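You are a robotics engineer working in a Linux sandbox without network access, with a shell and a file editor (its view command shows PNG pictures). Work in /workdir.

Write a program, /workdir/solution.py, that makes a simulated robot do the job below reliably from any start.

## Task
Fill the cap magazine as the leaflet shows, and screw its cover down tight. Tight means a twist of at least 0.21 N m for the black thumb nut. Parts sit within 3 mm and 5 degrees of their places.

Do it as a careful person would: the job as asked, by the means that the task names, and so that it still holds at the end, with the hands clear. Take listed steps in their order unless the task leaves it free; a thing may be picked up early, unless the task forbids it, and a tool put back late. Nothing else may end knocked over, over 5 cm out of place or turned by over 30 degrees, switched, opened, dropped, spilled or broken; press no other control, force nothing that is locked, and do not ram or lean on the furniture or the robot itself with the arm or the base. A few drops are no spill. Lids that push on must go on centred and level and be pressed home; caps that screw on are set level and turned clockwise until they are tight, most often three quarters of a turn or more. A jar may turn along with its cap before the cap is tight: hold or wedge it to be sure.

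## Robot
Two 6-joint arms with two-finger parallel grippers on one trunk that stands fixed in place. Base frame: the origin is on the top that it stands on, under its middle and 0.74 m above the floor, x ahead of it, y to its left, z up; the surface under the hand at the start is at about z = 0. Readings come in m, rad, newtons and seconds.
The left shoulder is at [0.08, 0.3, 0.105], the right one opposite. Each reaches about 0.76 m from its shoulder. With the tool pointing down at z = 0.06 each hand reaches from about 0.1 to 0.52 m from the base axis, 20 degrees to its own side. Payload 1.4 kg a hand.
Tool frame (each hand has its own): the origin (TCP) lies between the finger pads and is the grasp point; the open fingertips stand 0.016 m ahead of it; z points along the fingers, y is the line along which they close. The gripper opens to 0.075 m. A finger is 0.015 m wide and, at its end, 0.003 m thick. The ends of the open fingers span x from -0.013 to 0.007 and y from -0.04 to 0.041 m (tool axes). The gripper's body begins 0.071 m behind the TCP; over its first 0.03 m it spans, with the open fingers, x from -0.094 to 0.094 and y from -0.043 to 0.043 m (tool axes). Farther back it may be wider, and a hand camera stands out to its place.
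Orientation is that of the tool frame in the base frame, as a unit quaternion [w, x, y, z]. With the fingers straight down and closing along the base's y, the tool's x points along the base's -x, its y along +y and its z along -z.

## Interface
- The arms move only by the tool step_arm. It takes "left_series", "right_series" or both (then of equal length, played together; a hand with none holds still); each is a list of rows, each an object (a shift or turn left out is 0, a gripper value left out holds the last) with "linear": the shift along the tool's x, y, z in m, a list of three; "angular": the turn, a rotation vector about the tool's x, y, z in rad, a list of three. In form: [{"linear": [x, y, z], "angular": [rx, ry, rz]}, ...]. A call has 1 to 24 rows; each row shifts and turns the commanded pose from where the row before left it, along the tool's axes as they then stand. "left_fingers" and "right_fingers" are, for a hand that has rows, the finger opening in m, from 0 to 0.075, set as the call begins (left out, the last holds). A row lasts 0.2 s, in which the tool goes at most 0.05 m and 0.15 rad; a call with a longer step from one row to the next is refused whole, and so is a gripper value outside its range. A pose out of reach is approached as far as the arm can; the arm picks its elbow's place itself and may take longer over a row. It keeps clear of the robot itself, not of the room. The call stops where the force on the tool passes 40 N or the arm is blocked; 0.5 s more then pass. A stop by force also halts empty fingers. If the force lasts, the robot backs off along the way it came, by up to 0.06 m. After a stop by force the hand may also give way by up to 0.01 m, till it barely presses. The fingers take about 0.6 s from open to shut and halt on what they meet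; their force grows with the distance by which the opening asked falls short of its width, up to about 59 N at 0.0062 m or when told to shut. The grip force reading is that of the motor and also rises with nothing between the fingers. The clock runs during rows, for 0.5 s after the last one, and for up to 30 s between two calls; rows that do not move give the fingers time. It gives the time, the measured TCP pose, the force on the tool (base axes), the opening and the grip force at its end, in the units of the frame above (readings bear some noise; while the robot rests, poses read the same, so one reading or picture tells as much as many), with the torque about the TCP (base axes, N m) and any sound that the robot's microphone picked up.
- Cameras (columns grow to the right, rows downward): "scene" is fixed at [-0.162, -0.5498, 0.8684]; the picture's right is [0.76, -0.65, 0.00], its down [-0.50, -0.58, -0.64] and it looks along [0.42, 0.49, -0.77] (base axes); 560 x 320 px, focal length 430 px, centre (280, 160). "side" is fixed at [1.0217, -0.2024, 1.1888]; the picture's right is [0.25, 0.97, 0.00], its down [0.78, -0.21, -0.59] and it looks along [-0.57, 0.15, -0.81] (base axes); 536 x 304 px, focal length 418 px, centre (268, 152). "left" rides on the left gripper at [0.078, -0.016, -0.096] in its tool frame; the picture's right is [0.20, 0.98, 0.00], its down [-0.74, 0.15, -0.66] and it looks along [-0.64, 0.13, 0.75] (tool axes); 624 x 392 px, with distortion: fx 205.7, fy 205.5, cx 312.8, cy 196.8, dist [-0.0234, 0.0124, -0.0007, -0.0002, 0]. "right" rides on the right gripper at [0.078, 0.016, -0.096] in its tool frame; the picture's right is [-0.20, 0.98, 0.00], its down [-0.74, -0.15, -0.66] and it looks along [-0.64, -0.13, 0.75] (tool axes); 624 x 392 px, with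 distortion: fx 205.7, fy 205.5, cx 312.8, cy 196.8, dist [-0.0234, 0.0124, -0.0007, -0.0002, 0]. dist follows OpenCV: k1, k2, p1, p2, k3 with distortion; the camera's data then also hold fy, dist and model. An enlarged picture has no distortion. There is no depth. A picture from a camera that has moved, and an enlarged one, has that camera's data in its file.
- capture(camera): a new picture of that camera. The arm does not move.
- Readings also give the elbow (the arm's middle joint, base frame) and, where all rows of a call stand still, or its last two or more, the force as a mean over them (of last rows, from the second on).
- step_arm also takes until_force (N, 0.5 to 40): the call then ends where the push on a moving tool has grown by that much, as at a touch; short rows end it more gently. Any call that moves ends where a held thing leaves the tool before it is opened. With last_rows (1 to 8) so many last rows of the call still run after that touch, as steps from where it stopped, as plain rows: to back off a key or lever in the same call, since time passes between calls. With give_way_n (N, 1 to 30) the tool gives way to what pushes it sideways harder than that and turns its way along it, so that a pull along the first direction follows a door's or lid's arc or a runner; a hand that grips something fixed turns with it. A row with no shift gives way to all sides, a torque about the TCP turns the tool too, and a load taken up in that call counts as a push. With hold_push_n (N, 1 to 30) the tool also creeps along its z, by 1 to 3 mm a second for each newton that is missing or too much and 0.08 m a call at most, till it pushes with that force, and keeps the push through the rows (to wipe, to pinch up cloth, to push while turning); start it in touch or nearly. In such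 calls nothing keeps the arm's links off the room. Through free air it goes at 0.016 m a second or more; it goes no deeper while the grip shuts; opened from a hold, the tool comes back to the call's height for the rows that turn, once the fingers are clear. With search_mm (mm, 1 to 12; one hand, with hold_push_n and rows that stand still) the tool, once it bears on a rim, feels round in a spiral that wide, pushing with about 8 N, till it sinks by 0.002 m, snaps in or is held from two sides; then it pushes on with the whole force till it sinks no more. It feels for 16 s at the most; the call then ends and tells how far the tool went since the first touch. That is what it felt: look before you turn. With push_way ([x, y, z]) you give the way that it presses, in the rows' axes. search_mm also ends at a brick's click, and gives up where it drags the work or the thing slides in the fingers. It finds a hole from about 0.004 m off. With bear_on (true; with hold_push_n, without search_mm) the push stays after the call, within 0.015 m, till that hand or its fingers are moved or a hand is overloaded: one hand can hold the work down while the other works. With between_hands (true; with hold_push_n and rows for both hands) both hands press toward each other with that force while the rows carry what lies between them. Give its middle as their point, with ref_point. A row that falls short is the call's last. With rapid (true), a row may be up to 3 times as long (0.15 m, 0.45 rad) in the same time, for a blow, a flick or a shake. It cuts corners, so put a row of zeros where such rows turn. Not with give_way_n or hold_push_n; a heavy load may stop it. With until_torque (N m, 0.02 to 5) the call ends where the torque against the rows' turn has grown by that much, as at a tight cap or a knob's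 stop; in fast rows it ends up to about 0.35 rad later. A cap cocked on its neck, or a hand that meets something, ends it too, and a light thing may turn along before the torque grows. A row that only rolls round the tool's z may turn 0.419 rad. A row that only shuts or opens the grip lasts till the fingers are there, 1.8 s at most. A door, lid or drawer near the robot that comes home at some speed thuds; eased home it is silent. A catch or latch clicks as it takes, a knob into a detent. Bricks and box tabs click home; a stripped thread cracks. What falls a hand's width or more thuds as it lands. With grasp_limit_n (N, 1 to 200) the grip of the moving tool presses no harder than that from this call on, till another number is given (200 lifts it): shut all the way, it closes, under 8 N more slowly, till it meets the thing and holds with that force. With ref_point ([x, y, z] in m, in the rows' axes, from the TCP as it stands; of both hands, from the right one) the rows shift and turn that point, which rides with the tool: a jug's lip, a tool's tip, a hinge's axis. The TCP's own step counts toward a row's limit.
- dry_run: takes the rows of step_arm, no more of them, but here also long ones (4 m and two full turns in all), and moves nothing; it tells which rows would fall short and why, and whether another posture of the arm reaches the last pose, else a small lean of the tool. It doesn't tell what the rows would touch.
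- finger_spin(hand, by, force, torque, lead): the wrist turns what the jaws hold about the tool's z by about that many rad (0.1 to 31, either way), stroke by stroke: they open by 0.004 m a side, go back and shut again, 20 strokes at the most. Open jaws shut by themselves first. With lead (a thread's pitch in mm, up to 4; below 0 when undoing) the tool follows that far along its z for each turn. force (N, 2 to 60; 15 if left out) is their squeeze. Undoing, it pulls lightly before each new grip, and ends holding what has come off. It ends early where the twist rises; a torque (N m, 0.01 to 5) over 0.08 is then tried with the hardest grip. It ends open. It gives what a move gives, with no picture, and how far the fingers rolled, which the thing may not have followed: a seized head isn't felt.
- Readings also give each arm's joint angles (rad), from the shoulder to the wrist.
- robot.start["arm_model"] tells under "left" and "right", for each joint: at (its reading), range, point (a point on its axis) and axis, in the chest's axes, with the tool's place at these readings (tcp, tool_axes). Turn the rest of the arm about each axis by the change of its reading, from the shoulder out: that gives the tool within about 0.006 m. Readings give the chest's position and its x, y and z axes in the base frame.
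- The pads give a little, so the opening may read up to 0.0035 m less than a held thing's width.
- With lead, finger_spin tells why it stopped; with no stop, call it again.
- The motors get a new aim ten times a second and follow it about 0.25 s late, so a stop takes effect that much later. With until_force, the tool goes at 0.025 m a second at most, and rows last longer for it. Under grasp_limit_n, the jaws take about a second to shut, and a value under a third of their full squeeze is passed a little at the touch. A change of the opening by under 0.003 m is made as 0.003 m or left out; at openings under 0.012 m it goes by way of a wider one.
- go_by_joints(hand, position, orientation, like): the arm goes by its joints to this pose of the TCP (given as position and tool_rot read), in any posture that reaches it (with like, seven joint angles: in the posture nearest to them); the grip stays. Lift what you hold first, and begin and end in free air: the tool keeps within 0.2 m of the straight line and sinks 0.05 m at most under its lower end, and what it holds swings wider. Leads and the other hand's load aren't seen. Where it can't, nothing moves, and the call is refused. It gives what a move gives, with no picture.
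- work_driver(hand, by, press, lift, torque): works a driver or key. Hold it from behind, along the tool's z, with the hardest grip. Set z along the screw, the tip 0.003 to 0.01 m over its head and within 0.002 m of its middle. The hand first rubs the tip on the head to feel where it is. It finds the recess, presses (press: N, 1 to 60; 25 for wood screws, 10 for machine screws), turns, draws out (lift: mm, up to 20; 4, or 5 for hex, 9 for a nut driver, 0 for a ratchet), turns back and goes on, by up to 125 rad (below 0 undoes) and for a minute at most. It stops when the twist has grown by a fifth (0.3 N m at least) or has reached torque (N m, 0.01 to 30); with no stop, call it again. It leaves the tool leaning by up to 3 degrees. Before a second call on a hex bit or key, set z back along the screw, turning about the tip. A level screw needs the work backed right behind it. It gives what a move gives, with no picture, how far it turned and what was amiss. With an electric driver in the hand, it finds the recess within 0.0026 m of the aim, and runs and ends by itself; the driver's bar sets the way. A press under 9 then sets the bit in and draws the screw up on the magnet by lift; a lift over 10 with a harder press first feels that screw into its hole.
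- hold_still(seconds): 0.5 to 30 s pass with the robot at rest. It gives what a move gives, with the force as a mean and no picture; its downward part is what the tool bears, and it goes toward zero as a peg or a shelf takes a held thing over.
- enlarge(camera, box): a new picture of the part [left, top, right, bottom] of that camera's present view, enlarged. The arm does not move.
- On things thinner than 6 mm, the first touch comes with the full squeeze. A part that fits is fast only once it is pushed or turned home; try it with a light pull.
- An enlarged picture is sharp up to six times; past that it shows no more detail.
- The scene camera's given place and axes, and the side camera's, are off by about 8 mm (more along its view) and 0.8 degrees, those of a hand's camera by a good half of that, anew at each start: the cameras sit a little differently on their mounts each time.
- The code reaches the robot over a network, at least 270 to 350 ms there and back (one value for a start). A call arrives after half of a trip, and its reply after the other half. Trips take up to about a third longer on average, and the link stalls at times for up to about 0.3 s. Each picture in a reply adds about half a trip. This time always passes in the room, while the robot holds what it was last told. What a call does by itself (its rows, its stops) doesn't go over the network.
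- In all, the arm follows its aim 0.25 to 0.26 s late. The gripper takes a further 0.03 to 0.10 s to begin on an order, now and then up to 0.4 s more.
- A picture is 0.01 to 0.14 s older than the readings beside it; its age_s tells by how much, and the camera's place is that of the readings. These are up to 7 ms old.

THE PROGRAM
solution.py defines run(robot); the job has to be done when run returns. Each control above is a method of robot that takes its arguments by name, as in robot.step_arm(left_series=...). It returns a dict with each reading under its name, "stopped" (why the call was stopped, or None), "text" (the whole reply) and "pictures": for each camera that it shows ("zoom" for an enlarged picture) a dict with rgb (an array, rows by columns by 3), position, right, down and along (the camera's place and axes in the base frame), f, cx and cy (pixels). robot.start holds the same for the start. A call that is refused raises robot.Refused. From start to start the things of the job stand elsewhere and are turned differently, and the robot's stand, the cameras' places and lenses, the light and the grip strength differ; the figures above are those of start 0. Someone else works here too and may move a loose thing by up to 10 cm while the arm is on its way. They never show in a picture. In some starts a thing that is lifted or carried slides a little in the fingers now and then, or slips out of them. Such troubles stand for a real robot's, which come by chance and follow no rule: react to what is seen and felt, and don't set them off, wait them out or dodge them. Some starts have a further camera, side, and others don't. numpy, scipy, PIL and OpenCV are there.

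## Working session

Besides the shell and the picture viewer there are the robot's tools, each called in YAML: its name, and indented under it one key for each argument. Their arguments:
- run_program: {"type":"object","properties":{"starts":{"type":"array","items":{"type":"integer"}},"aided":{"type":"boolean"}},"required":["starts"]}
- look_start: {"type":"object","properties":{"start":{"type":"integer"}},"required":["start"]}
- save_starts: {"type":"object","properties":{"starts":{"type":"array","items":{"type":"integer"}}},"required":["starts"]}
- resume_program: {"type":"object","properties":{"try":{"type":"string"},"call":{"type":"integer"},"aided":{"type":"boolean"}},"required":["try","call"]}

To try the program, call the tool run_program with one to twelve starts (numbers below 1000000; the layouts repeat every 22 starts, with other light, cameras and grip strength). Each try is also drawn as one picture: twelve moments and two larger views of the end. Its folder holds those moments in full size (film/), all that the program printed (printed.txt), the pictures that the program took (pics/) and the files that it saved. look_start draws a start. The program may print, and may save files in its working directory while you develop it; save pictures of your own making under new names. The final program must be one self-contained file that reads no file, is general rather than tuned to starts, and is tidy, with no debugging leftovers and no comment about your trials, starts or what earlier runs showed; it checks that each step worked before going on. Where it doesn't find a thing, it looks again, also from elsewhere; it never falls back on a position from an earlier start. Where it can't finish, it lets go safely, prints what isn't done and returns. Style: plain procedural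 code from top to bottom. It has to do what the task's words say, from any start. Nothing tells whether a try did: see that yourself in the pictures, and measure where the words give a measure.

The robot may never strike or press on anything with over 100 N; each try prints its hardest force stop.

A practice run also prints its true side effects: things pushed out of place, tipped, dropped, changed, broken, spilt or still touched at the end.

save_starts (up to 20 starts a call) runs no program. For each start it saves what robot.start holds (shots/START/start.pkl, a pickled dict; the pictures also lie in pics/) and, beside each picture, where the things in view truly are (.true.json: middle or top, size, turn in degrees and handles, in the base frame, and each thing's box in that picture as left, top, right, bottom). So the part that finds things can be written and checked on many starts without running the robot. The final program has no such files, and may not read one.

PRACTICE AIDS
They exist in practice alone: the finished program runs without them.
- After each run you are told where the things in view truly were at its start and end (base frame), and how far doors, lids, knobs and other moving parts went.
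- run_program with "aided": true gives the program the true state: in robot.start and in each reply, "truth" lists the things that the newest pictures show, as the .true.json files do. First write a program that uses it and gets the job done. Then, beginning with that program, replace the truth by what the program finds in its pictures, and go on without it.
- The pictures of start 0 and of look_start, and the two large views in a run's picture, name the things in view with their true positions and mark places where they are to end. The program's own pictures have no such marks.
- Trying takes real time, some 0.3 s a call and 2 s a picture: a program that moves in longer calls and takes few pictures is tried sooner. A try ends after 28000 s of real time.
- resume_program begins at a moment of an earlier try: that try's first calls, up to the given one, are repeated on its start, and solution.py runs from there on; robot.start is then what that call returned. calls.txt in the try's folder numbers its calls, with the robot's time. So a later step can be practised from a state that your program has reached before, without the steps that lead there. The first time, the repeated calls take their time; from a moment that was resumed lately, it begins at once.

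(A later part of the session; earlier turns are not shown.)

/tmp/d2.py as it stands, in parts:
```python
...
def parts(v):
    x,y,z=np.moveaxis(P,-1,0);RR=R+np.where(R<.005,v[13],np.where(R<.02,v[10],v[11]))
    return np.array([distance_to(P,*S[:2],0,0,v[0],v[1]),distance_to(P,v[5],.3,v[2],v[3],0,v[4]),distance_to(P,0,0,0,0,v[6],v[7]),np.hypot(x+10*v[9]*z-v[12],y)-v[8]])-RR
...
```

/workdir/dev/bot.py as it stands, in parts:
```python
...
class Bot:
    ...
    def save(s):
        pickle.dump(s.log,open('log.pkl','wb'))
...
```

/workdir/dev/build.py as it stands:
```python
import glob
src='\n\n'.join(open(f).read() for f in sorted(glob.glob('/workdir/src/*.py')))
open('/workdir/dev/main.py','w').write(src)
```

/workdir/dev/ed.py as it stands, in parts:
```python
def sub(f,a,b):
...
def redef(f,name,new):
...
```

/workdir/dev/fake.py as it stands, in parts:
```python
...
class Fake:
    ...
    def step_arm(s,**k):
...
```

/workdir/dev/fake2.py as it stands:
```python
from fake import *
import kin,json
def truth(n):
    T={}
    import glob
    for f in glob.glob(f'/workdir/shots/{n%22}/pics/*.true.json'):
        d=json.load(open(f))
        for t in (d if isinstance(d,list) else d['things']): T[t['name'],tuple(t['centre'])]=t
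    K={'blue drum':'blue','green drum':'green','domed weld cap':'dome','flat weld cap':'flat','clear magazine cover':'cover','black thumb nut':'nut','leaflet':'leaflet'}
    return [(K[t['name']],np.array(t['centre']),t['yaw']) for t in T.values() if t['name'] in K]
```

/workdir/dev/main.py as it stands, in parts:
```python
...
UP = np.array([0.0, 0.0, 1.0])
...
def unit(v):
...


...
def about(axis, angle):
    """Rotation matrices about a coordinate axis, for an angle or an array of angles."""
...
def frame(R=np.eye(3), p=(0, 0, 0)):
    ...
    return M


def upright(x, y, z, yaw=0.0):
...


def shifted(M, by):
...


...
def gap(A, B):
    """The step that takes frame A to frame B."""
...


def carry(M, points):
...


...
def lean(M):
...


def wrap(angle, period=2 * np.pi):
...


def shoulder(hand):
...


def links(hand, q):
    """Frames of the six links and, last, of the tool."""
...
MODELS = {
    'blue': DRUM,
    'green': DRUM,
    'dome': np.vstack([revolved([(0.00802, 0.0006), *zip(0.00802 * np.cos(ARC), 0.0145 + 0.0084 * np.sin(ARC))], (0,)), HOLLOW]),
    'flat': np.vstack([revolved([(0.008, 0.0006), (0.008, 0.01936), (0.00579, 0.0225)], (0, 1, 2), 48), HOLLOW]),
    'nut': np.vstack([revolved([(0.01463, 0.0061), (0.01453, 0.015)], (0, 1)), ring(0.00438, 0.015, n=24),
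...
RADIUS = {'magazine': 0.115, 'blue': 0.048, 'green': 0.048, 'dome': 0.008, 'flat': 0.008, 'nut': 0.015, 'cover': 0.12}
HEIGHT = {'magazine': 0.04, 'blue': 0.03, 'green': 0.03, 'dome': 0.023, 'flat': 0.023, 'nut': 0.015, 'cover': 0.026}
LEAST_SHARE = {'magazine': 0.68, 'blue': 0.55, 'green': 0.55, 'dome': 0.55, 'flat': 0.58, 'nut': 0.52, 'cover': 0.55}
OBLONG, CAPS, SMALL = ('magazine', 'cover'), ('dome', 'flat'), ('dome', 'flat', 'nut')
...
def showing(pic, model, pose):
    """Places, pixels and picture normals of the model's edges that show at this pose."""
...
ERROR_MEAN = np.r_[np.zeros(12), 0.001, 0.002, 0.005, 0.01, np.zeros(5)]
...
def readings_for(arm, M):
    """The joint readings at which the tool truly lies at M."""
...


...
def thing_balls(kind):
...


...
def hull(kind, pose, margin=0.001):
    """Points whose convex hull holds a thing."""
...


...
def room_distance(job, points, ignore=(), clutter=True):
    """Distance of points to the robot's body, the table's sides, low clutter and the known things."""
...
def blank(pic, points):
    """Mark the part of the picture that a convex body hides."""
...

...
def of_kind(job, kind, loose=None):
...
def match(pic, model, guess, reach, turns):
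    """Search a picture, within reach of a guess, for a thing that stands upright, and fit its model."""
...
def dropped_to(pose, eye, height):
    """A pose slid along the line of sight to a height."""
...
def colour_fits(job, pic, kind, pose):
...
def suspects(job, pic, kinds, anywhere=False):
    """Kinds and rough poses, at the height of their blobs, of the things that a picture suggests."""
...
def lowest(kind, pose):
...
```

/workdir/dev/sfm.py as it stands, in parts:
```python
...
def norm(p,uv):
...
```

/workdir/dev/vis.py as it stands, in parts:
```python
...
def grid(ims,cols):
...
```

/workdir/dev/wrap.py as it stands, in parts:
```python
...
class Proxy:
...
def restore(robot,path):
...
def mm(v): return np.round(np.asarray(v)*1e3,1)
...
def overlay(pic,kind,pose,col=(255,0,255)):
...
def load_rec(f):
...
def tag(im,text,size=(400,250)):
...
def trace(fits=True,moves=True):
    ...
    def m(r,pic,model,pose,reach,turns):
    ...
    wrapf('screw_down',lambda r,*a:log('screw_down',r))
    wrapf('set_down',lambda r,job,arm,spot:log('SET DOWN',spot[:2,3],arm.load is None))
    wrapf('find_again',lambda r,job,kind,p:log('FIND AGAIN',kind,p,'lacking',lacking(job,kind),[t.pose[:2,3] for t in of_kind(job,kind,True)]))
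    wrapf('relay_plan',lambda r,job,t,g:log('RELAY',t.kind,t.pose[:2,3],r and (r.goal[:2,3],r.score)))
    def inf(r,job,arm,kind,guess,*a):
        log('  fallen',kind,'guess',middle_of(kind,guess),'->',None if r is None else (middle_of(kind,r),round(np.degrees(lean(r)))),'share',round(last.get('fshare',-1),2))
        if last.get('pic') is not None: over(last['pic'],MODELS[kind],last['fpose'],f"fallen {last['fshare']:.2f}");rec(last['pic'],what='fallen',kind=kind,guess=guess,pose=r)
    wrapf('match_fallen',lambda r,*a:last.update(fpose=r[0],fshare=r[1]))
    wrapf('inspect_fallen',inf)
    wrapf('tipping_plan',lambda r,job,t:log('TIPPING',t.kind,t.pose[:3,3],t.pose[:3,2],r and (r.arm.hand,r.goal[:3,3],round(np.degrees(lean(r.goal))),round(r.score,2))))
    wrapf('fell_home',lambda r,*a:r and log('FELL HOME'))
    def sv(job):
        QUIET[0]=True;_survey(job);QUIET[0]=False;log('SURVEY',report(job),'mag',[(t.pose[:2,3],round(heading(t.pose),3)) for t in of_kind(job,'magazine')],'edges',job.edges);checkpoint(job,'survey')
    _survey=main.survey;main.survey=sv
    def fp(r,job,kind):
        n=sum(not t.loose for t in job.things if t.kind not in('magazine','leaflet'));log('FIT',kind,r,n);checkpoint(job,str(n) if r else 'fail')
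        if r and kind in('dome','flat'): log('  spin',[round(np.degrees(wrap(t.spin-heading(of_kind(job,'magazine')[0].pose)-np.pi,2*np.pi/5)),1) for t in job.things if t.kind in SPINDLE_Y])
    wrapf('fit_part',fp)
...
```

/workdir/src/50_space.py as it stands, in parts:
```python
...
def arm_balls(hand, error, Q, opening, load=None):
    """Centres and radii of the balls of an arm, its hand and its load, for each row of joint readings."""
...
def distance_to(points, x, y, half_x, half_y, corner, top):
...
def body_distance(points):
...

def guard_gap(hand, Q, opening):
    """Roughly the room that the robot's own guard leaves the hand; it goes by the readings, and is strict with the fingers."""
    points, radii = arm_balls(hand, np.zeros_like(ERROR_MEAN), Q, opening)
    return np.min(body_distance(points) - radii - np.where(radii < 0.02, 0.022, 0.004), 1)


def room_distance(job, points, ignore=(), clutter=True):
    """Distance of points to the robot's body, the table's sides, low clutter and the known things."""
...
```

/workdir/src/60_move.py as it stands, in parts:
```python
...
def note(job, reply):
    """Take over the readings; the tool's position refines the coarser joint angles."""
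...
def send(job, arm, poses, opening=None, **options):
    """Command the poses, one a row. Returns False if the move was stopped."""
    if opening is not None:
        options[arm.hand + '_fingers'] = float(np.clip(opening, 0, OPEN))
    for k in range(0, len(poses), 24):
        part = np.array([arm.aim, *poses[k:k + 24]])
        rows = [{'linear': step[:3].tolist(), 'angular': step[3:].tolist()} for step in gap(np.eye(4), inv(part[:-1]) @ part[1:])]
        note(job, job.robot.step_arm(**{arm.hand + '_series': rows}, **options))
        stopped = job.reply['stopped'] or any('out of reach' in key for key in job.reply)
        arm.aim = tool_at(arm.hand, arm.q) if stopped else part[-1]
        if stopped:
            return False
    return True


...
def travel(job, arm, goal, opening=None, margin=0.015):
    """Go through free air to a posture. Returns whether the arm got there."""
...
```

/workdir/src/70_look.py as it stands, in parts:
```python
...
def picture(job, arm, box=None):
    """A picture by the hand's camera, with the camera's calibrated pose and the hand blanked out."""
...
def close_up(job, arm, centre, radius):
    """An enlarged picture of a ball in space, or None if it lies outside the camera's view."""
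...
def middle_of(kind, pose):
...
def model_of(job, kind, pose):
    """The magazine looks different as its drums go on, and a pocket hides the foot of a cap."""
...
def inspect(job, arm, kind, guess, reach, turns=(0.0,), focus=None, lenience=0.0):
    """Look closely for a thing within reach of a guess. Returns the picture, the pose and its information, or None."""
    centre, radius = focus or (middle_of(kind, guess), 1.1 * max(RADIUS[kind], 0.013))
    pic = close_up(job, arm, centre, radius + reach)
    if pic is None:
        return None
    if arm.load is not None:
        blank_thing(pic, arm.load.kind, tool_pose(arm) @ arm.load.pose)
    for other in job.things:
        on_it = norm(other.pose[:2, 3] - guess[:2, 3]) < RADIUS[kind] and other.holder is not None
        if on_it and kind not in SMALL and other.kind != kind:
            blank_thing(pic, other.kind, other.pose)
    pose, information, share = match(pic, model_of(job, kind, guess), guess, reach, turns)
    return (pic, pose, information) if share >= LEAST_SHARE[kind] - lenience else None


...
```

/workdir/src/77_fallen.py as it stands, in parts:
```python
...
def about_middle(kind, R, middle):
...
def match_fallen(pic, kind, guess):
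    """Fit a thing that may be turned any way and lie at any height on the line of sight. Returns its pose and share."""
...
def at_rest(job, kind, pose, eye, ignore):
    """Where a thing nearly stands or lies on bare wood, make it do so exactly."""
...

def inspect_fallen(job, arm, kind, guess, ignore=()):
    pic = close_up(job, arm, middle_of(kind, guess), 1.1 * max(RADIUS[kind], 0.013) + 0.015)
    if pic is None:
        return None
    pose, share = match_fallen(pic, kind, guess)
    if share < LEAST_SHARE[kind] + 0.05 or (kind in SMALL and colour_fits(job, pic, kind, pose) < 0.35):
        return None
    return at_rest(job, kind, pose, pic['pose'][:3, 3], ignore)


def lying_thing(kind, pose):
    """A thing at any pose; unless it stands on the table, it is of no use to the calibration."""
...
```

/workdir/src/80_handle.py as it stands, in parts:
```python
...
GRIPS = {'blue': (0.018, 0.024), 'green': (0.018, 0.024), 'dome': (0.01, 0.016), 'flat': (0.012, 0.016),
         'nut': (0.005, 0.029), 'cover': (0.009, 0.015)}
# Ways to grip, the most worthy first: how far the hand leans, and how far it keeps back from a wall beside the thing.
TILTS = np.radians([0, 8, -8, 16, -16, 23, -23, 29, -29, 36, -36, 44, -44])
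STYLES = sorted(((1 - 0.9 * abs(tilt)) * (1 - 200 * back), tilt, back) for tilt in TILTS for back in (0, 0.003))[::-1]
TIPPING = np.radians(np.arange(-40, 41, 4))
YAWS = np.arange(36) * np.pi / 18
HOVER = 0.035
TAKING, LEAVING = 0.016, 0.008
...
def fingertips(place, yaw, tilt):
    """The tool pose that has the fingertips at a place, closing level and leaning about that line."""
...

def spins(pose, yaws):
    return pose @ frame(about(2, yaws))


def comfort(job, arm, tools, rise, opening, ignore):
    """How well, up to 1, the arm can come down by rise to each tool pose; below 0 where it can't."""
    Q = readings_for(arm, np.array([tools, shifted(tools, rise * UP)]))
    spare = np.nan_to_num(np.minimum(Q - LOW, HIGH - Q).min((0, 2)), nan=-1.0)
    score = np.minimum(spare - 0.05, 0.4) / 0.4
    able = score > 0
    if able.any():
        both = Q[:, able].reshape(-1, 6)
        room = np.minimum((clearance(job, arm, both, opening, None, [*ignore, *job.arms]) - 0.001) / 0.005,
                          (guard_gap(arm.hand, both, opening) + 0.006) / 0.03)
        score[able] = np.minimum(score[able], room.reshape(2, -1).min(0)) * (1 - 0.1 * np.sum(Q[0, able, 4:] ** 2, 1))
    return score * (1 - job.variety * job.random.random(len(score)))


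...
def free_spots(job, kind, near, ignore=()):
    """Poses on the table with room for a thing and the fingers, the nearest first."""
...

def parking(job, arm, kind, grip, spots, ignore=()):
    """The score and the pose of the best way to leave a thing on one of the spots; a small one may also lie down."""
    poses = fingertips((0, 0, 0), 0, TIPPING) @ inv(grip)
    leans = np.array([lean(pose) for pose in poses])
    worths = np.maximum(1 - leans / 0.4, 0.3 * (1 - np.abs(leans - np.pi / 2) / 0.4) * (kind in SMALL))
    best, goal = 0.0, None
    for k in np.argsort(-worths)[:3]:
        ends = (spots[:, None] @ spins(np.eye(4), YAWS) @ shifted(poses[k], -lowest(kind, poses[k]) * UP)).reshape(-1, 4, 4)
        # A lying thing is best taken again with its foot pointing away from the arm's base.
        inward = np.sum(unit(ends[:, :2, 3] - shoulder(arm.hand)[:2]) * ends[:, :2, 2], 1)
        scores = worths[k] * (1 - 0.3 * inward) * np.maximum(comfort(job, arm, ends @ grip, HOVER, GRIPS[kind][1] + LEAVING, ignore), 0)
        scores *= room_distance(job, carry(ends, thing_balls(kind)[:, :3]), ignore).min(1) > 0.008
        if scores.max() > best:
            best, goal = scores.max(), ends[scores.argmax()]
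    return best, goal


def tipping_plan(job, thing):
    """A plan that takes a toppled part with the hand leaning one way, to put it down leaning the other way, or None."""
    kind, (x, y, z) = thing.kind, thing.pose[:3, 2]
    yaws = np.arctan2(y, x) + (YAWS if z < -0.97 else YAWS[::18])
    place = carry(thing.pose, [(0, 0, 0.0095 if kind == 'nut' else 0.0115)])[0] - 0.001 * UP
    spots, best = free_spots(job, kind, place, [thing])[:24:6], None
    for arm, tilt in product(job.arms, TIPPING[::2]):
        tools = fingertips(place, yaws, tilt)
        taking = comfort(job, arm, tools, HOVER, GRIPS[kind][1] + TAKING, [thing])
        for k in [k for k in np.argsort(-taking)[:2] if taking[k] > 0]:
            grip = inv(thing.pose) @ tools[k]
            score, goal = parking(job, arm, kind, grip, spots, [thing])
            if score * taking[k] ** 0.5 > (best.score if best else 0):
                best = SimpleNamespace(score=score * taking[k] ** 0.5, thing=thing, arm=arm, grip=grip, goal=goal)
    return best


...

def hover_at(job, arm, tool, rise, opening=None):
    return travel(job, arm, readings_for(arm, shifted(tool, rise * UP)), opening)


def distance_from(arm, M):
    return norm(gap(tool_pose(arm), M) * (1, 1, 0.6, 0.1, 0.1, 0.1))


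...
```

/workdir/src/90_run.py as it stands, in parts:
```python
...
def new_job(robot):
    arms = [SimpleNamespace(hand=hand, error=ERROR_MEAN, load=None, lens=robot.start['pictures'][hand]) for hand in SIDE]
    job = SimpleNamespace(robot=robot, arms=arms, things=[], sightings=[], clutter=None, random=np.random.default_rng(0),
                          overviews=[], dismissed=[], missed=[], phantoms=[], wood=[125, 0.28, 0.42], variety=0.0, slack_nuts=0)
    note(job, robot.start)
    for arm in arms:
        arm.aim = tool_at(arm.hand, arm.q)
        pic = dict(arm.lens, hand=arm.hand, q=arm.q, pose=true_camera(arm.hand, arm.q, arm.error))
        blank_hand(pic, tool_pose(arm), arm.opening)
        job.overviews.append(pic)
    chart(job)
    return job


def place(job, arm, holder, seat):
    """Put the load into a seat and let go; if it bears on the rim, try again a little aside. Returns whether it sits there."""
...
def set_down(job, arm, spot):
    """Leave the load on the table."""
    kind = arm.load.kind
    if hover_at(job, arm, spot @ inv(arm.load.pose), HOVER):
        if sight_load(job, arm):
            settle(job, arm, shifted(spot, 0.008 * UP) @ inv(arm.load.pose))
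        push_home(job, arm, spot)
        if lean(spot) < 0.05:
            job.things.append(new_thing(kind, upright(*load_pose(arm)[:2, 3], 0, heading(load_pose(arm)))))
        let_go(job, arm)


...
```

View /tmp/m.png

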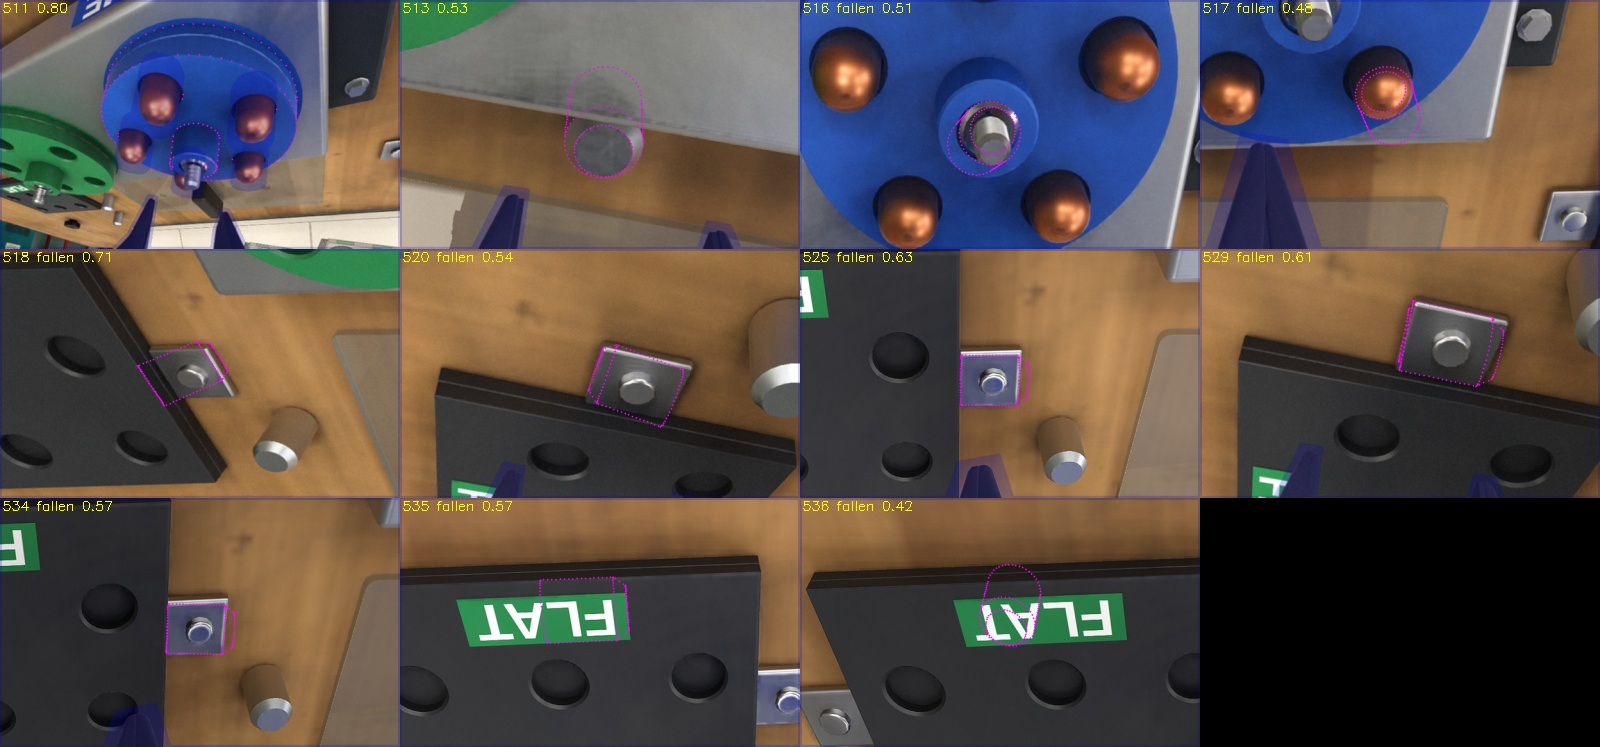

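```bash
cd /workdir && for k in flat dome nut blue green cover; do echo "== $k"; grep -h "fallen $k" runs/0{28,29,30}_start*/out.txt | grep -v None | sed 's/.*-> (array(//; s/)//g; s/share//' | tr -s ' ' | awk '{printf "%s | ", $0} END {print ""}' | cut -c1-2600; done
```

```text
== flat
[ 0.198, -0.199, 0.012], 0 0.93 | [ 0.484, -0.434, 0.012], 0 0.95 | [ 0.208, -0.5 , 0.012], 180 0.81 | [ 0.208, -0.501, 0.012], 180 0.81 | [ 0.207, -0.501, 0.012], 180 0.82 | [ 0.203, -0.496, 0.008], 90 0.88 | [ 0.204, -0.496, 0.008], 90 0.92 | [ 0.203, -0.497, 0.008], 90 0.93 | [ 0.232, -0.571, 0.008], 90 0.94 | [ 0.233, -0.57 , 0.008], 90 0.95 | [ 0.233, -0.57 , 0.008], 90 0.94 | [ 0.231, -0.514, 0.012], 0 0.96 | [ 0.477, -0.084, 0.008], 90 0.91 | [ 0.476, -0.083, 0.008], 90 0.9 | [ 0.477, -0.082, 0.008], 90 0.86 | [ 0.317, -0.27 , 0.008], 90 0.89 | [ 0.319, -0.268, 0.008], 90 0.92 | [ 0.319, -0.269, 0.008], 90 0.92 | [ 0.287, -0.304, 0.008], 90 0.78 | [ 0.289, -0.304, 0.008], 90 0.91 | [ 0.289, -0.304, 0.008], 90 0.92 | [ 0.289, -0.301, 0.008], 90 0.93 | [ 0.292, -0.301, 0.008], 90 0.91 | [ 0.293, -0.301, 0.008], 90 0.93 | [ 0.32 , -0.324, 0.012], 0 0.85 | [ 0.286, -0.306, 0.012], 180 0.78 | [ 0.287, -0.305, 0.012], 180 0.76 | [ 0.287, -0.305, 0.012], 180 0.75 | [ 0.158, -0.029, 0.008], 90 0.87 | [ 0.157, -0.028, 0.008], 90 0.84 | [ 0.158, -0.028, 0.008], 90 0.91 | [ 0.198, -0.211, 0.012], 0 0.81 | [ 0.208, -0.092, 0.008], 90 0.64 | [ 0.208, -0.09 , 0.008], 90 0.91 | [ 0.209, -0.09 , 0.008], 90 0.91 | [ 0.166, -0.21 , 0.008], 90 0.72 | [ 0.167, -0.208, 0.008], 90 0.84 | [ 0.167, -0.208, 0.008], 90 0.8 | [ 0.172, -0.214, 0.008], 90 0.86 | [ 0.173, -0.212, 0.008], 90 0.83 | [ 0.173, -0.212, 0.008], 90 0.78 | [ 0.29 , -0.241, 0.008], 90 0.88 | [ 0.291, -0.24 , 0.008], 90 0.83 | [ 0.291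, -0.24 , 0.008], 90 0.84 | [ 0.302, -0.277, 0.008], 90 0.82 | [ 0.304, -0.275, 0.008], 90 0.9 | [ 0.304, -0.276, 0.008], 90 0.89 | [ 0.358, -0.261, 0.008], 129 0.72 | [ 0.4 , -0.049, 0.014], 135 0.71 | [ 0.399, -0.06 , 0.018], 86 0.63 | [ 0.366, -0.154, 0.01 ], 52 0.65 | 
== dome
[0.148, 0.548, 0.012], 0 0.91 | [0.164, 0.071, 0.012], 0 1.0 | [0.309, 0.033, 0.044], 24 0.83 | [ 0.422, -0.223, 0.012], 94 0.97 | [ 0.422, -0.222, 0.011], 93 0.82 | [ 0.422, -0.222, 0.011], 93 0.85 | [ 0.23 , -0.119, 0.008], 90 0.87 | [ 0.23 , -0.118, 0.008], 90 0.92 | [ 0.231, -0.118, 0.008], 90 0.94 | [ 0.261, -0.089, 0.012], 0 0.95 | [0.416, 0.062, 0.012], 0 1.0 | [0.338, 0.06 , 0.008], 90 0.97 | [0.336, 0.061, 0.008], 90 0.98 | [0.337, 0.061, 0.008], 90 0.98 | [0.41 , 0.124, 0.008], 90 0.95 | [0.41 , 0.122, 0.008], 90 1.0 | [0.413, 0.121, 0.008], 90 1.0 | [0.411, 0.154, 0.008], 90 0.99 | [0.411, 0.154, 0.008], 90 1.0 | [0.412, 0.154, 0.008], 90 1.0 | [0.423, 0.161, 0.008], 90 1.0 | [0.424, 0.159, 0.008], 90 1.0 | [0.424, 0.159, 0.008], 90 1.0 | [0.422, 0.162, 0.008], 90 1.0 | [0.422, 0.16 , 0.008], 90 0.99 | [0.423, 0.161, 0.008], 90 1.0 | [0.379, 0.093, 0.008], 90 1.0 | [0.379, 0.092, 0.008], 90 1.0 | [0.378, 0.091, 0.008], 90 1.0 | [0.409, 0.178, 0.012], 0 1.0 | [ 0.435, -0.194, 0.008], 90 0.91 | [ 0.435, -0.192, 0.008], 90 0.76 | [ 0.435, -0.192, 0.008], 90 0.81 | [ 0.289, -0.029, 0.008], 90 0.95 | [ 0.289, -0.027, 0.008], 90 0.99 | [ 0.289, -0.027, 0.008], 90 1.0 | [ 0.228, -0.059, 0.008], 90 0.89 | [ 0.228, -0.06 , 0.008], 90 1.0 | [ 0.229, -0.059, 0.008], 90 0.98 | [ 0.157, -0.035, 0.008], 90 0.9 | [ 0.159, -0.037, 0.008], 90 1.0 | [ 0.16 , -0.038, 0.008], 90 1.0 | [ 0.232, -0. , 0.008], 90 1.0 | [ 0.232, -0.002, 0.008], 90 1.0 | [ 0.232, -0.002, 0.008], 90 1.0 | [ 0.259, -0. , 0.008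], 90 1.0 | [ 0.26 , -0.002, 0.008], 90 1.0 | [ 0.26 , -0.002, 0.008], 90 1.0 | [0.229, 0.06 , 0.008], 90 0.95 | [0.231, 0.058, 0.008], 90 1.0 | [0.23 , 0.058, 0.008], 90 0.98 | [0.233, 0.047, 0.012], 0 1.0 | [0.235, 0.295, 0.012], 0 1.0 | [0.465, 0.166, 0.012], 0 1.0 | [ 0.522, -0.043, 0.012], 0 1.0 | [ 0.359, -0.17 , 0.008], 90 0.8 | [ 0.402, -0.153, 0.008], 90 1.0 | [ 0.279, -0.2 , 0.056], 1 0.98 | [ 0.279, -0.199, 0.056], 1 0.99 | [ 0.279, -0.2 , 0.056], 0 1.0 | [ 0.267, -0.229, 0.053], 2 0.99 | [ 0.265, -0.228, 0.057], 1 1.0 | 
== nut

== blue
[0.259, 0.286, 0.02 ], 5 0.89 | [0.259, 0.286, 0.02 ], 6 0.88 | [0.259, 0.286, 0.02 ], 5 0.9 | [0.274, 0.286, 0.02 ], 6 0.9 | [0.273, 0.286, 0.02 ], 6 0.9 | [0.273, 0.285, 0.02 ], 6 0.88 | [0.262, 0.391, 0.015], 0 0.88 | [0.385, 0.287, 0.022], 8 0.87 | [0.385, 0.287, 0.022], 8 0.88 | [0.385, 0.287, 0.022], 8 0.88 | 
== green
[ 0.294, -0.268, 0.015], 0 0.85 | [ 0.291, -0.061, 0.046], 0 0.78 | 
== cover
[0.309, 0.007, 0.082], 5 0.73 | [0.31 , 0.005, 0.08 ], 5 0.81 | [0.311, 0.006, 0.08 ], 5 0.85 | [ 0.29 , -0.331, 0.033], 16 0.64 | 
```

```bash
cd /workdir && cat > /tmp/o.py <<'EOF'
import sys,glob;sys.path.insert(0,'/workdir/dev')
from wrap import *
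ims=[]
for run in sys.argv[1:]:
    job=restore(None,f'/workdir/runs/{run}/ck_survey.pkl');mag=of_kind(job,'magazine')[0]
    for f in sorted(glob.glob(f'/workdir/runs/{run}/rec/*.pkl')):
        r=load_rec(f)
        if r['what']!='match' or r['kind'] not in SMALL or r['guess'][2,3]>.01: continue
        pic=r['pic'];m=MODELS[r['kind']];n0=len(showing(pic,m,r['guess'])[0])
        blank(pic,hull('magazine',mag.pose)[:32]);n1=len(showing(pic,m,r['guess'])[0])
        if n1>n0*.95: continue
        pose,_,sh=match(pic,m,r['guess'],r['reach'],r['turns'])
        n=len(showing(pic,m,pose)[0])
        print(run,r['n'],r['kind'],r['guess'][:2,3],n0,n1,n,round(r['share'],2),round(sh,2),mm(gap(r['guess'],pose)[:3]))
        im=overlay(pic,r['kind'],pose);im[pic['free']<.5]//=2;ims.append(tag(im,f"{r['n']} {sh:.2f}",(300,200)))
vis.save(vis.grid(ims[:20],5),'/tmp/m.png')
EOF
OMP_NUM_THREADS=1 timeout 500 python3 /tmp/o.py 030_start38 029_start16 029_start0 029_start4 029_start5 029_start6 029_start14 029_start15 029_start17 029_start19 029_start20 | head -40
```

```text
030_start38 74 flat [ 0.385 -0.039] 142 107 112 0.29 0.37 [2.6 0.1 2. ]
030_start38 77 flat [0.244 0.24 ] 152 132 131 0.25 0.29 [ 2.8  0.5 -5.6]
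030_start38 104 nut [0.261 0.239] 135 101 92 0.4 0.41 [ 0.1 -3.4 -1.8]
030_start38 110 flat [ 0.39  -0.026] 142 119 119 0.27 0.32 [-10.5   6.5  10.9]
030_start38 155 flat [0.364 0.1  ] 153 92 92 0.74 0.89 [ 0.2 -2.8 -0.2]
030_start38 156 flat [ 0.362 -0.056] 144 129 129 0.17 0.22 [ 0.8 -0.6 -0.6]
030_start38 250 dome [0.322 0.277] 102 67 74 0.88 0.97 [ 1.7  5.7 -0.7]
030_start38 251 dome [0.314 0.263] 100 48 74 0.88 0.97 [ 9.5 19.3 -0.5]
030_start38 513 flat [0.364 0.098] 152 53 50 0.53 0.9 [-0.7  0.1 -0.3]
029_start16 70 flat [0.244 0.238] 153 122 121 0.3 0.32 [-7.5 -3.4 10.2]
029_start16 96 flat [ 0.39  -0.025] 142 120 122 0.25 0.29 [-2.2 -3.6  3.7]
029_start16 149 flat [0.364 0.1  ] 152 94 100 0.79 0.91 [ 0.7 -2.1  0.2]
029_start16 150 flat [ 0.364 -0.056] 144 132 132 0.23 0.22 [ 0.5 -3.1 -2.8]
029_start16 243 dome [0.32  0.273] 100 59 73 0.91 0.95 [ 3.9 11.2 -2.3]
029_start0 84 nut [0.266 0.135] 135 112 104 0.32 0.33 [ 9.   0.2 -4. ]
029_start0 97 flat [ 0.399 -0.128] 141 104 112 0.45 0.53 [-3.3  4.6  6.6]
029_start0 98 flat [ 0.292 -0.18 ] 140 133 140 0.94 0.94 [  6.1 -17.3  -0.4]
029_start0 178 flat [0.397 0.145] 140 99 85 0.49 0.51 [-5.4  2.7  0.4]
029_start0 188 nut [ 0.271 -0.127] 135 106 102 0.29 0.25 [ 4.7 -0.3  0.3]
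029_start4 131 flat [ 0.318 -0.356] 141 78 82 0.65 0.38 [1.5 1.6 1.3]
029_start4 144 flat [ 0.248 -0.068] 149 95 34 0.31 0.62 [ 8.6 -7.9 -3.4]
029_start5 67 flat [ 0.376 -0.043] 142 104 113 0.24 0.37 [-0.1 -0.8  4.7]
029_start5 68 flat [0.243 0.235] 152 134 130 0.28 0.3 [ 1.  -0.5 -1.4]
029_start5 95 flat [ 0.381 -0.036] 142 109 118 0.32 0.42 [-6.1  5.  10.3]
029_start5 100 nut [0.254 0.234] 134 97 92 0.37 0.39 [ 4.4 -1.2  2. ]
029_start5 155 flat [ 0.354 -0.062] 144 130 139 0.19 0.2 [ 2.5 -8.5 -5. ]
029_start5 229 dome [0.312 0.26 ] 100 50 47 0.74 0.96 [ 1.8 -0.4 -1.5]
029_start6 65 flat [ 0.376 -0.036] 142 103 111 0.28 0.38 [-2.4  1.3  6.5]
029_start6 69 flat [0.236 0.24 ] 154 136 97 0.24 0.34 [11.1 -2.8 -1.9]
029_start6 89 flat [ 0.379 -0.03 ] 142 106 115 0.31 0.37 [-8.7  9.3 12.7]
029_start6 94 flat [ 0.343 -0.054] 143 115 115 0.27 0.29 [-3.2  0.1 -0. ]
029_start6 97 nut [0.251 0.24 ] 134 99 91 0.38 0.4 [ 5.8 -3.1 -7.4]
029_start6 232 flat [0.29  0.284] 142 122 142 0.19 0.32 [  9.7 -15.7  29.3]
029_start14 66 flat [ 0.384 -0.048] 142 98 110 0.34 0.4 [ 2.  -2.4  3.1]
029_start14 67 flat [0.254 0.23 ] 150 126 127 0.25 0.25 [ 1.1  1.  -1.3]
029_start14 89 flat [ 0.389 -0.041] 142 100 107 0.3 0.38 [-1.3 -0.5  5.8]
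029_start14 98 nut [0.268 0.232] 134 98 87 0.34 0.38 [ 1.6 -3.8  1.2]
029_start14 812 nut [0.227 0.001] 132 93 97 0.58 0.69 [-0.6  0.5  0. ]
029_start14 817 nut [0.227 0.002] 132 88 83 0.45 0.65 [ 1.1  0.6 -0.1]
029_start15 68 flat [ 0.385 -0.037] 142 108 116 0.29 0.35 [-7.6  3.9  9.3]
```

```bash
cd /workdir && cp -r src /tmp/src_bak1 && cat dev/ed.py && cat > /tmp/e1.py <<'EOF'
import sys;sys.path.insert(0,'/workdir/dev')
from ed import *
redef('50_space.py','guard_gap','''def guard_gap(hand, Q, opening):
    """Roughly the room that the robot's own guard leaves the hand; it goes by the readings, and is strict with the fingers."""
    points, radii = arm_balls(hand, np.zeros_like(ERROR_MEAN), Q, opening)
    big = (radii > 0.015) & (radii < 0.03)
    upper_arm = distance_to(carry(inv(links(hand, Q)[1]), points[:, big]), 0, 0, 0, 0, 0.036, 0.264) - radii[big]
    return np.minimum(np.min(body_distance(points) - radii - np.where(radii < 0.02, 0.022, 0.004), 1), upper_arm.min(1))
''')
sub('60_move.py','''        note(job, job.robot.step_arm(**{arm.hand + '_series': rows}, **options))
''','''        try:
            note(job, job.robot.step_arm(**{arm.hand + '_series': rows}, **options))
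        except job.robot.Refused:
            return False
''')
sub('70_look.py','''    pose, information, share = match(pic, model_of(job, kind, guess), guess, reach, turns)
    return (pic, pose, information) if share >= LEAST_SHARE[kind] - lenience else None
''','''    on_table = guess[2, 3] < 0.01
    for magazine in of_kind(job, 'magazine') if on_table else []:
        blank(pic, hull('magazine', magazine.pose)[:32])
    model = model_of(job, kind, guess)
    pose, information, share = match(pic, model, guess, reach, turns)
    scant = on_table * max(1 - len(showing(pic, model, pose)[0]) / 90, 0)
    return (pic, pose, information) if share >= LEAST_SHARE[kind] + 0.3 * scant - lenience else None
''')
redef('77_fallen.py','inspect_fallen','''def inspect_fallen(job, arm, kind, guess, ignore=()):
    """Look closely for a thing that may lie any way. Off the bare wood, bolts and brackets can pass for small parts."""
    pic = close_up(job, arm, middle_of(kind, guess), 1.1 * max(RADIUS[kind], 0.013) + 0.015)
    if pic is None:
        return None
    pose, share = match_fallen(pic, kind, guess)
    resting = at_rest(job, kind, pose, pic['pose'][:3, 3], ignore)
    sure = share > LEAST_SHARE[kind] + (0.2 if kind in SMALL and resting is pose else 0.05)
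    return resting if sure and (kind not in SMALL or colour_fits(job, pic, kind, pose) > 0.35) else None
''')
redef('77_fallen.py','seek','''def times_missed(job, kind, pose):
    return sum(t.kind == kind and norm(middle_of(kind, t.pose) - middle_of(kind, pose)) < 0.012 for t in job.missed)


def seek(job, arm, kind, place):
    """Take an overview picture from here, and check the blobs nearest to a place until a lost thing is found."""
    pic = picture(job, arm)
    eye, known = pic['pose'][:3, 3], [middle_of(t.kind, t.pose) for t in job.things if t.kind in (kind, *SMALL)]
    guesses = [about_middle(kind, blob[:3, :3], dropped_to(blob, eye, HEIGHT[kind] / 2)[:3, 3])
               for _, blob in suspects(job, pic, [kind], True)]
    for guess in sorted(guesses, key=lambda guess: norm(guess[:2, 3] - place[:2]))[:8]:
        if kind in SMALL and any(norm(np.cross(middle - eye, unit(middle_of(kind, guess) - eye))) < 0.009 for middle in known):
            continue
        pose = inspect_fallen(job, arm, kind, guess)
        if pose is None or times_missed(job, kind, pose) > 1 or any(norm(middle_of(kind, pose) - other) < 0.012 for other in known):
            continue
        job.things.append(lying_thing(kind, pose))
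        return
''')
sub('80_handle.py','36, -36, 44, -44])','36, -36, 44, -44, 52, -52])')
sub('80_handle.py','np.arange(-40, 41, 4)','np.arange(-52, 53, 4)')
sub('80_handle.py','''    return score * (1 - job.variety''','''    for tool in arm.balked:
        score *= np.clip(norm(gap(tool, tools) * (1, 1, 1, 0.1, 0.1, 0.1), axis=1) / 0.04, 0.3, 1)
    return score * (1 - job.variety''')
redef('80_handle.py','hover_at','''def hover_at(job, arm, tool, rise, opening=None):
    """Bring the tool over a pose. Where that fails, later plans shun the pose."""
    arrived = travel(job, arm, readings_for(arm, shifted(tool, rise * UP)), opening)
    if not arrived:
        arm.balked.append(tool)
    return arrived
''')
sub('90_run.py','load=None, lens=','load=None, balked=[], lens=')
sub('90_run.py',' phantoms=[],','')
sub('../dev/wrap.py',"    return job\ndef mm","    for a in job.arms: a.__dict__.setdefault('balked',[])\n    job.missed=[t for t in job.missed if hasattr(t,'kind')]\n    return job\ndef mm")
EOF
python3 /tmp/e1.py
```

```text
def sub(f,a,b):
    f='/workdir/src/'+f;s=open(f).read();assert s.count(a)==1,(f,a,s.count(a));open(f,'w').write(s.replace(a,b))
def redef(f,name,new):
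    f='/workdir/src/'+f;s=open(f).read();a=s.index('def '+name+'(');b=s.find('\n\n\n',a);b=len(s) if b<0 else b
    open(f,'w').write(s[:a]+new.strip('\n')+(s[b:] if b<len(s) else '\n'))
```

```bash
cd /workdir && diff -r /tmp/src_bak1 src | grep -c '^[<>]'; grep -n "balked\|times_missed\|phantoms\|scant\|upper_arm" src/*.py dev/wrap.py | cut -c1-170
```

```text
59
src/50_space.py:78:    upper_arm = distance_to(carry(inv(links(hand, Q)[1]), points[:, big]), 0, 0, 0, 0, 0.036, 0.264) - radii[big]
src/50_space.py:79:    return np.minimum(np.min(body_distance(points) - radii - np.where(radii < 0.02, 0.022, 0.004), 1), upper_arm.min(1))
src/70_look.py:104:    scant = on_table * max(1 - len(showing(pic, model, pose)[0]) / 90, 0)
src/70_look.py:105:    return (pic, pose, information) if share >= LEAST_SHARE[kind] + 0.3 * scant - lenience else None
src/77_fallen.py:80:def times_missed(job, kind, pose):
src/77_fallen.py:94:        if pose is None or times_missed(job, kind, pose) > 1 or any(norm(middle_of(kind, pose) - other) < 0.012 for other in known):
src/80_handle.py:45:    for tool in arm.balked:
src/80_handle.py:140:        arm.balked.append(tool)
src/80_handle.py:201:        job.phantoms.append(middle)
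src/90_run.py:8:    arms = [SimpleNamespace(hand=hand, error=ERROR_MEAN, load=None, balked=[], lens=robot.start['pictures'][hand]) for hand in SIDE]
dev/wrap.py:40:    for k,v in dict(variety=0.,slack_nuts=0,missed=[],phantoms=[]).items(): job.__dict__.setdefault(k,v)
dev/wrap.py:41:    for a in job.arms: a.__dict__.setdefault('balked',[])
```

```bash
cd /workdir && cat > /tmp/e2.py <<'EOF'
import sys;sys.path.insert(0,'/workdir/dev')
from ed import *
sub('80_handle.py','''def spins(pose, yaws):''','''def width_in(kind, pose):
    """The width between the pads of a thing at a pose in the tool's frame; a lying one may be held end to end."""
    return HEIGHT[kind] if abs(pose[1, 2]) > 0.7 else GRIPS[kind][1]


def spins(pose, yaws):''')
redef('80_handle.py','parking','''def parking(job, arm, kind, grip, spots, ignore=()):
    """The score and the pose of the best way to leave a thing on one of the spots; a small one may also lie down."""
    poses = fingertips((0, 0, 0), 0, TIPPING) @ inv(grip)
    leans = np.array([lean(pose) for pose in poses])
    worths = np.maximum(1 - leans / 0.45, 0.1 * (1 - np.abs(leans - np.pi / 2) / 0.4) * (kind in SMALL)) * (1 - 0.1 * np.abs(TIPPING))
    best, goal = 0.0, None
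    for k in np.argsort(-worths)[:5]:
        if worths[k] < best:
            break
        ends = (spots[:, None] @ spins(np.eye(4), YAWS) @ shifted(poses[k], -lowest(kind, poses[k]) * UP)).reshape(-1, 4, 4)
        # A lying thing is best taken again with its foot pointing away from the arm's base.
        inward = np.sum(unit(ends[:, :2, 3] - shoulder(arm.hand)[:2]) * ends[:, :2, 2], 1)
        ease = comfort(job, arm, ends @ grip, HOVER, width_in(kind, inv(grip)) + LEAVING, ignore)
        scores = worths[k] * (1 - 0.3 * inward) / 1.3 * np.maximum(ease, 0)
        scores *= room_distance(job, carry(ends, thing_balls(kind)[:, :3]), ignore).min(1) > 0.008
        if scores.max() > best:
            best, goal = scores.max(), ends[scores.argmax()]
    return best, goal
''')
redef('80_handle.py','tipping_plan','''def tipping_plan(job, thing):
    """A plan that takes a toppled part with the hand leaning one way, to put it down leaning the other way, or None."""
    kind, (x, y, z) = thing.kind, thing.pose[:3, 2]
    yaws = np.arctan2(y, x) + (YAWS if z < -0.97 else YAWS[::9])
    place = carry(thing.pose, [(0, 0, 0.0095 if kind == 'nut' else 0.0115)])[0] - 0.001 * UP
    spots, best = free_spots(job, kind, place, [thing])[:24:6], None
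    for arm, tilt in product(job.arms, TIPPING[::2]):
        tools = fingertips(place, yaws, tilt)
        taking = comfort(job, arm, tools, HOVER, GRIPS[kind][1] + TAKING, [thing])
        for k in [k for k in np.argsort(-taking)[:2] if taking[k] > 0]:
            grip = inv(thing.pose) @ tools[k]
            score, goal = parking(job, arm, kind, grip, spots, [thing])
            if score * taking[k] ** 0.5 > (best.score if best else 0):
                best = SimpleNamespace(score=score * taking[k] ** 0.5, thing=thing, arm=arm, grip=grip, goal=goal)
    return best
''')
EOF
python3 /tmp/e2.py && python3 dev/build.py && cat > /tmp/tp.py <<'EOF'
import sys,glob;sys.path.insert(0,'/workdir/dev')
from wrap import *
job=restore(None,'/workdir/runs/029_start0/ck_survey.pkl')
job.things=[t for t in job.things if t.kind=='leaflet'];job.clutter=None
job.arms=job.arms[:1];arm=job.arms[0]
kind=sys.argv[1]
for r in (.17,.24,.31,.38,.45):
    row=[]
    for a in range(0,360,30):
        P=upright(*shoulder('left')[:2],0,-.3)@upright(r,0,0,np.radians(a))@frame(about(1,np.pi/2));P=shifted(P,-lowest(kind,P)*UP)
        t=lying_thing(kind,P);t0=time.time();p=tipping_plan(job,t)
        row.append('   -   ' if p is None else f'{p.score:.2f}/{np.degrees(lean(p.goal)):2.0f}')
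    print(r,*row,round(time.time()-t0,1),flush=True)
EOF
OMP_NUM_THREADS=1 timeout 550 python3 /tmp/tp.py dome
```

```text
0.17 0.08/90 0.09/90 0.21/ 6 0.34/ 2 0.39/ 2 0.08/90 0.08/90 0.10/90 0.32/ 2 0.34/ 2 0.18/ 6 0.09/90 0.9
0.24 0.08/90 0.09/90 0.15/14 0.40/ 2 0.48/ 2 0.42/ 2 0.32/ 2 0.42/ 2 0.48/ 2 0.40/ 2 0.14/14 0.09/90 1.0
0.31 0.08/90 0.08/90 0.09/90 0.41/ 2 0.49/ 2 0.52/ 2 0.47/ 2 0.52/ 2 0.50/ 2 0.42/ 2 0.09/90 0.09/90 1.0
0.38 0.07/90 0.08/90 0.09/90 0.30/ 6 0.47/ 2 0.50/ 2 0.53/ 2 0.51/ 2 0.48/ 2 0.30/ 6 0.09/90 0.08/90 0.8
0.45 0.06/90 0.08/90 0.08/90 0.09/90 0.45/ 2 0.49/ 2 0.49/ 2 0.47/ 2 0.46/ 2 0.09/90 0.07/90 0.08/90 0.8
```

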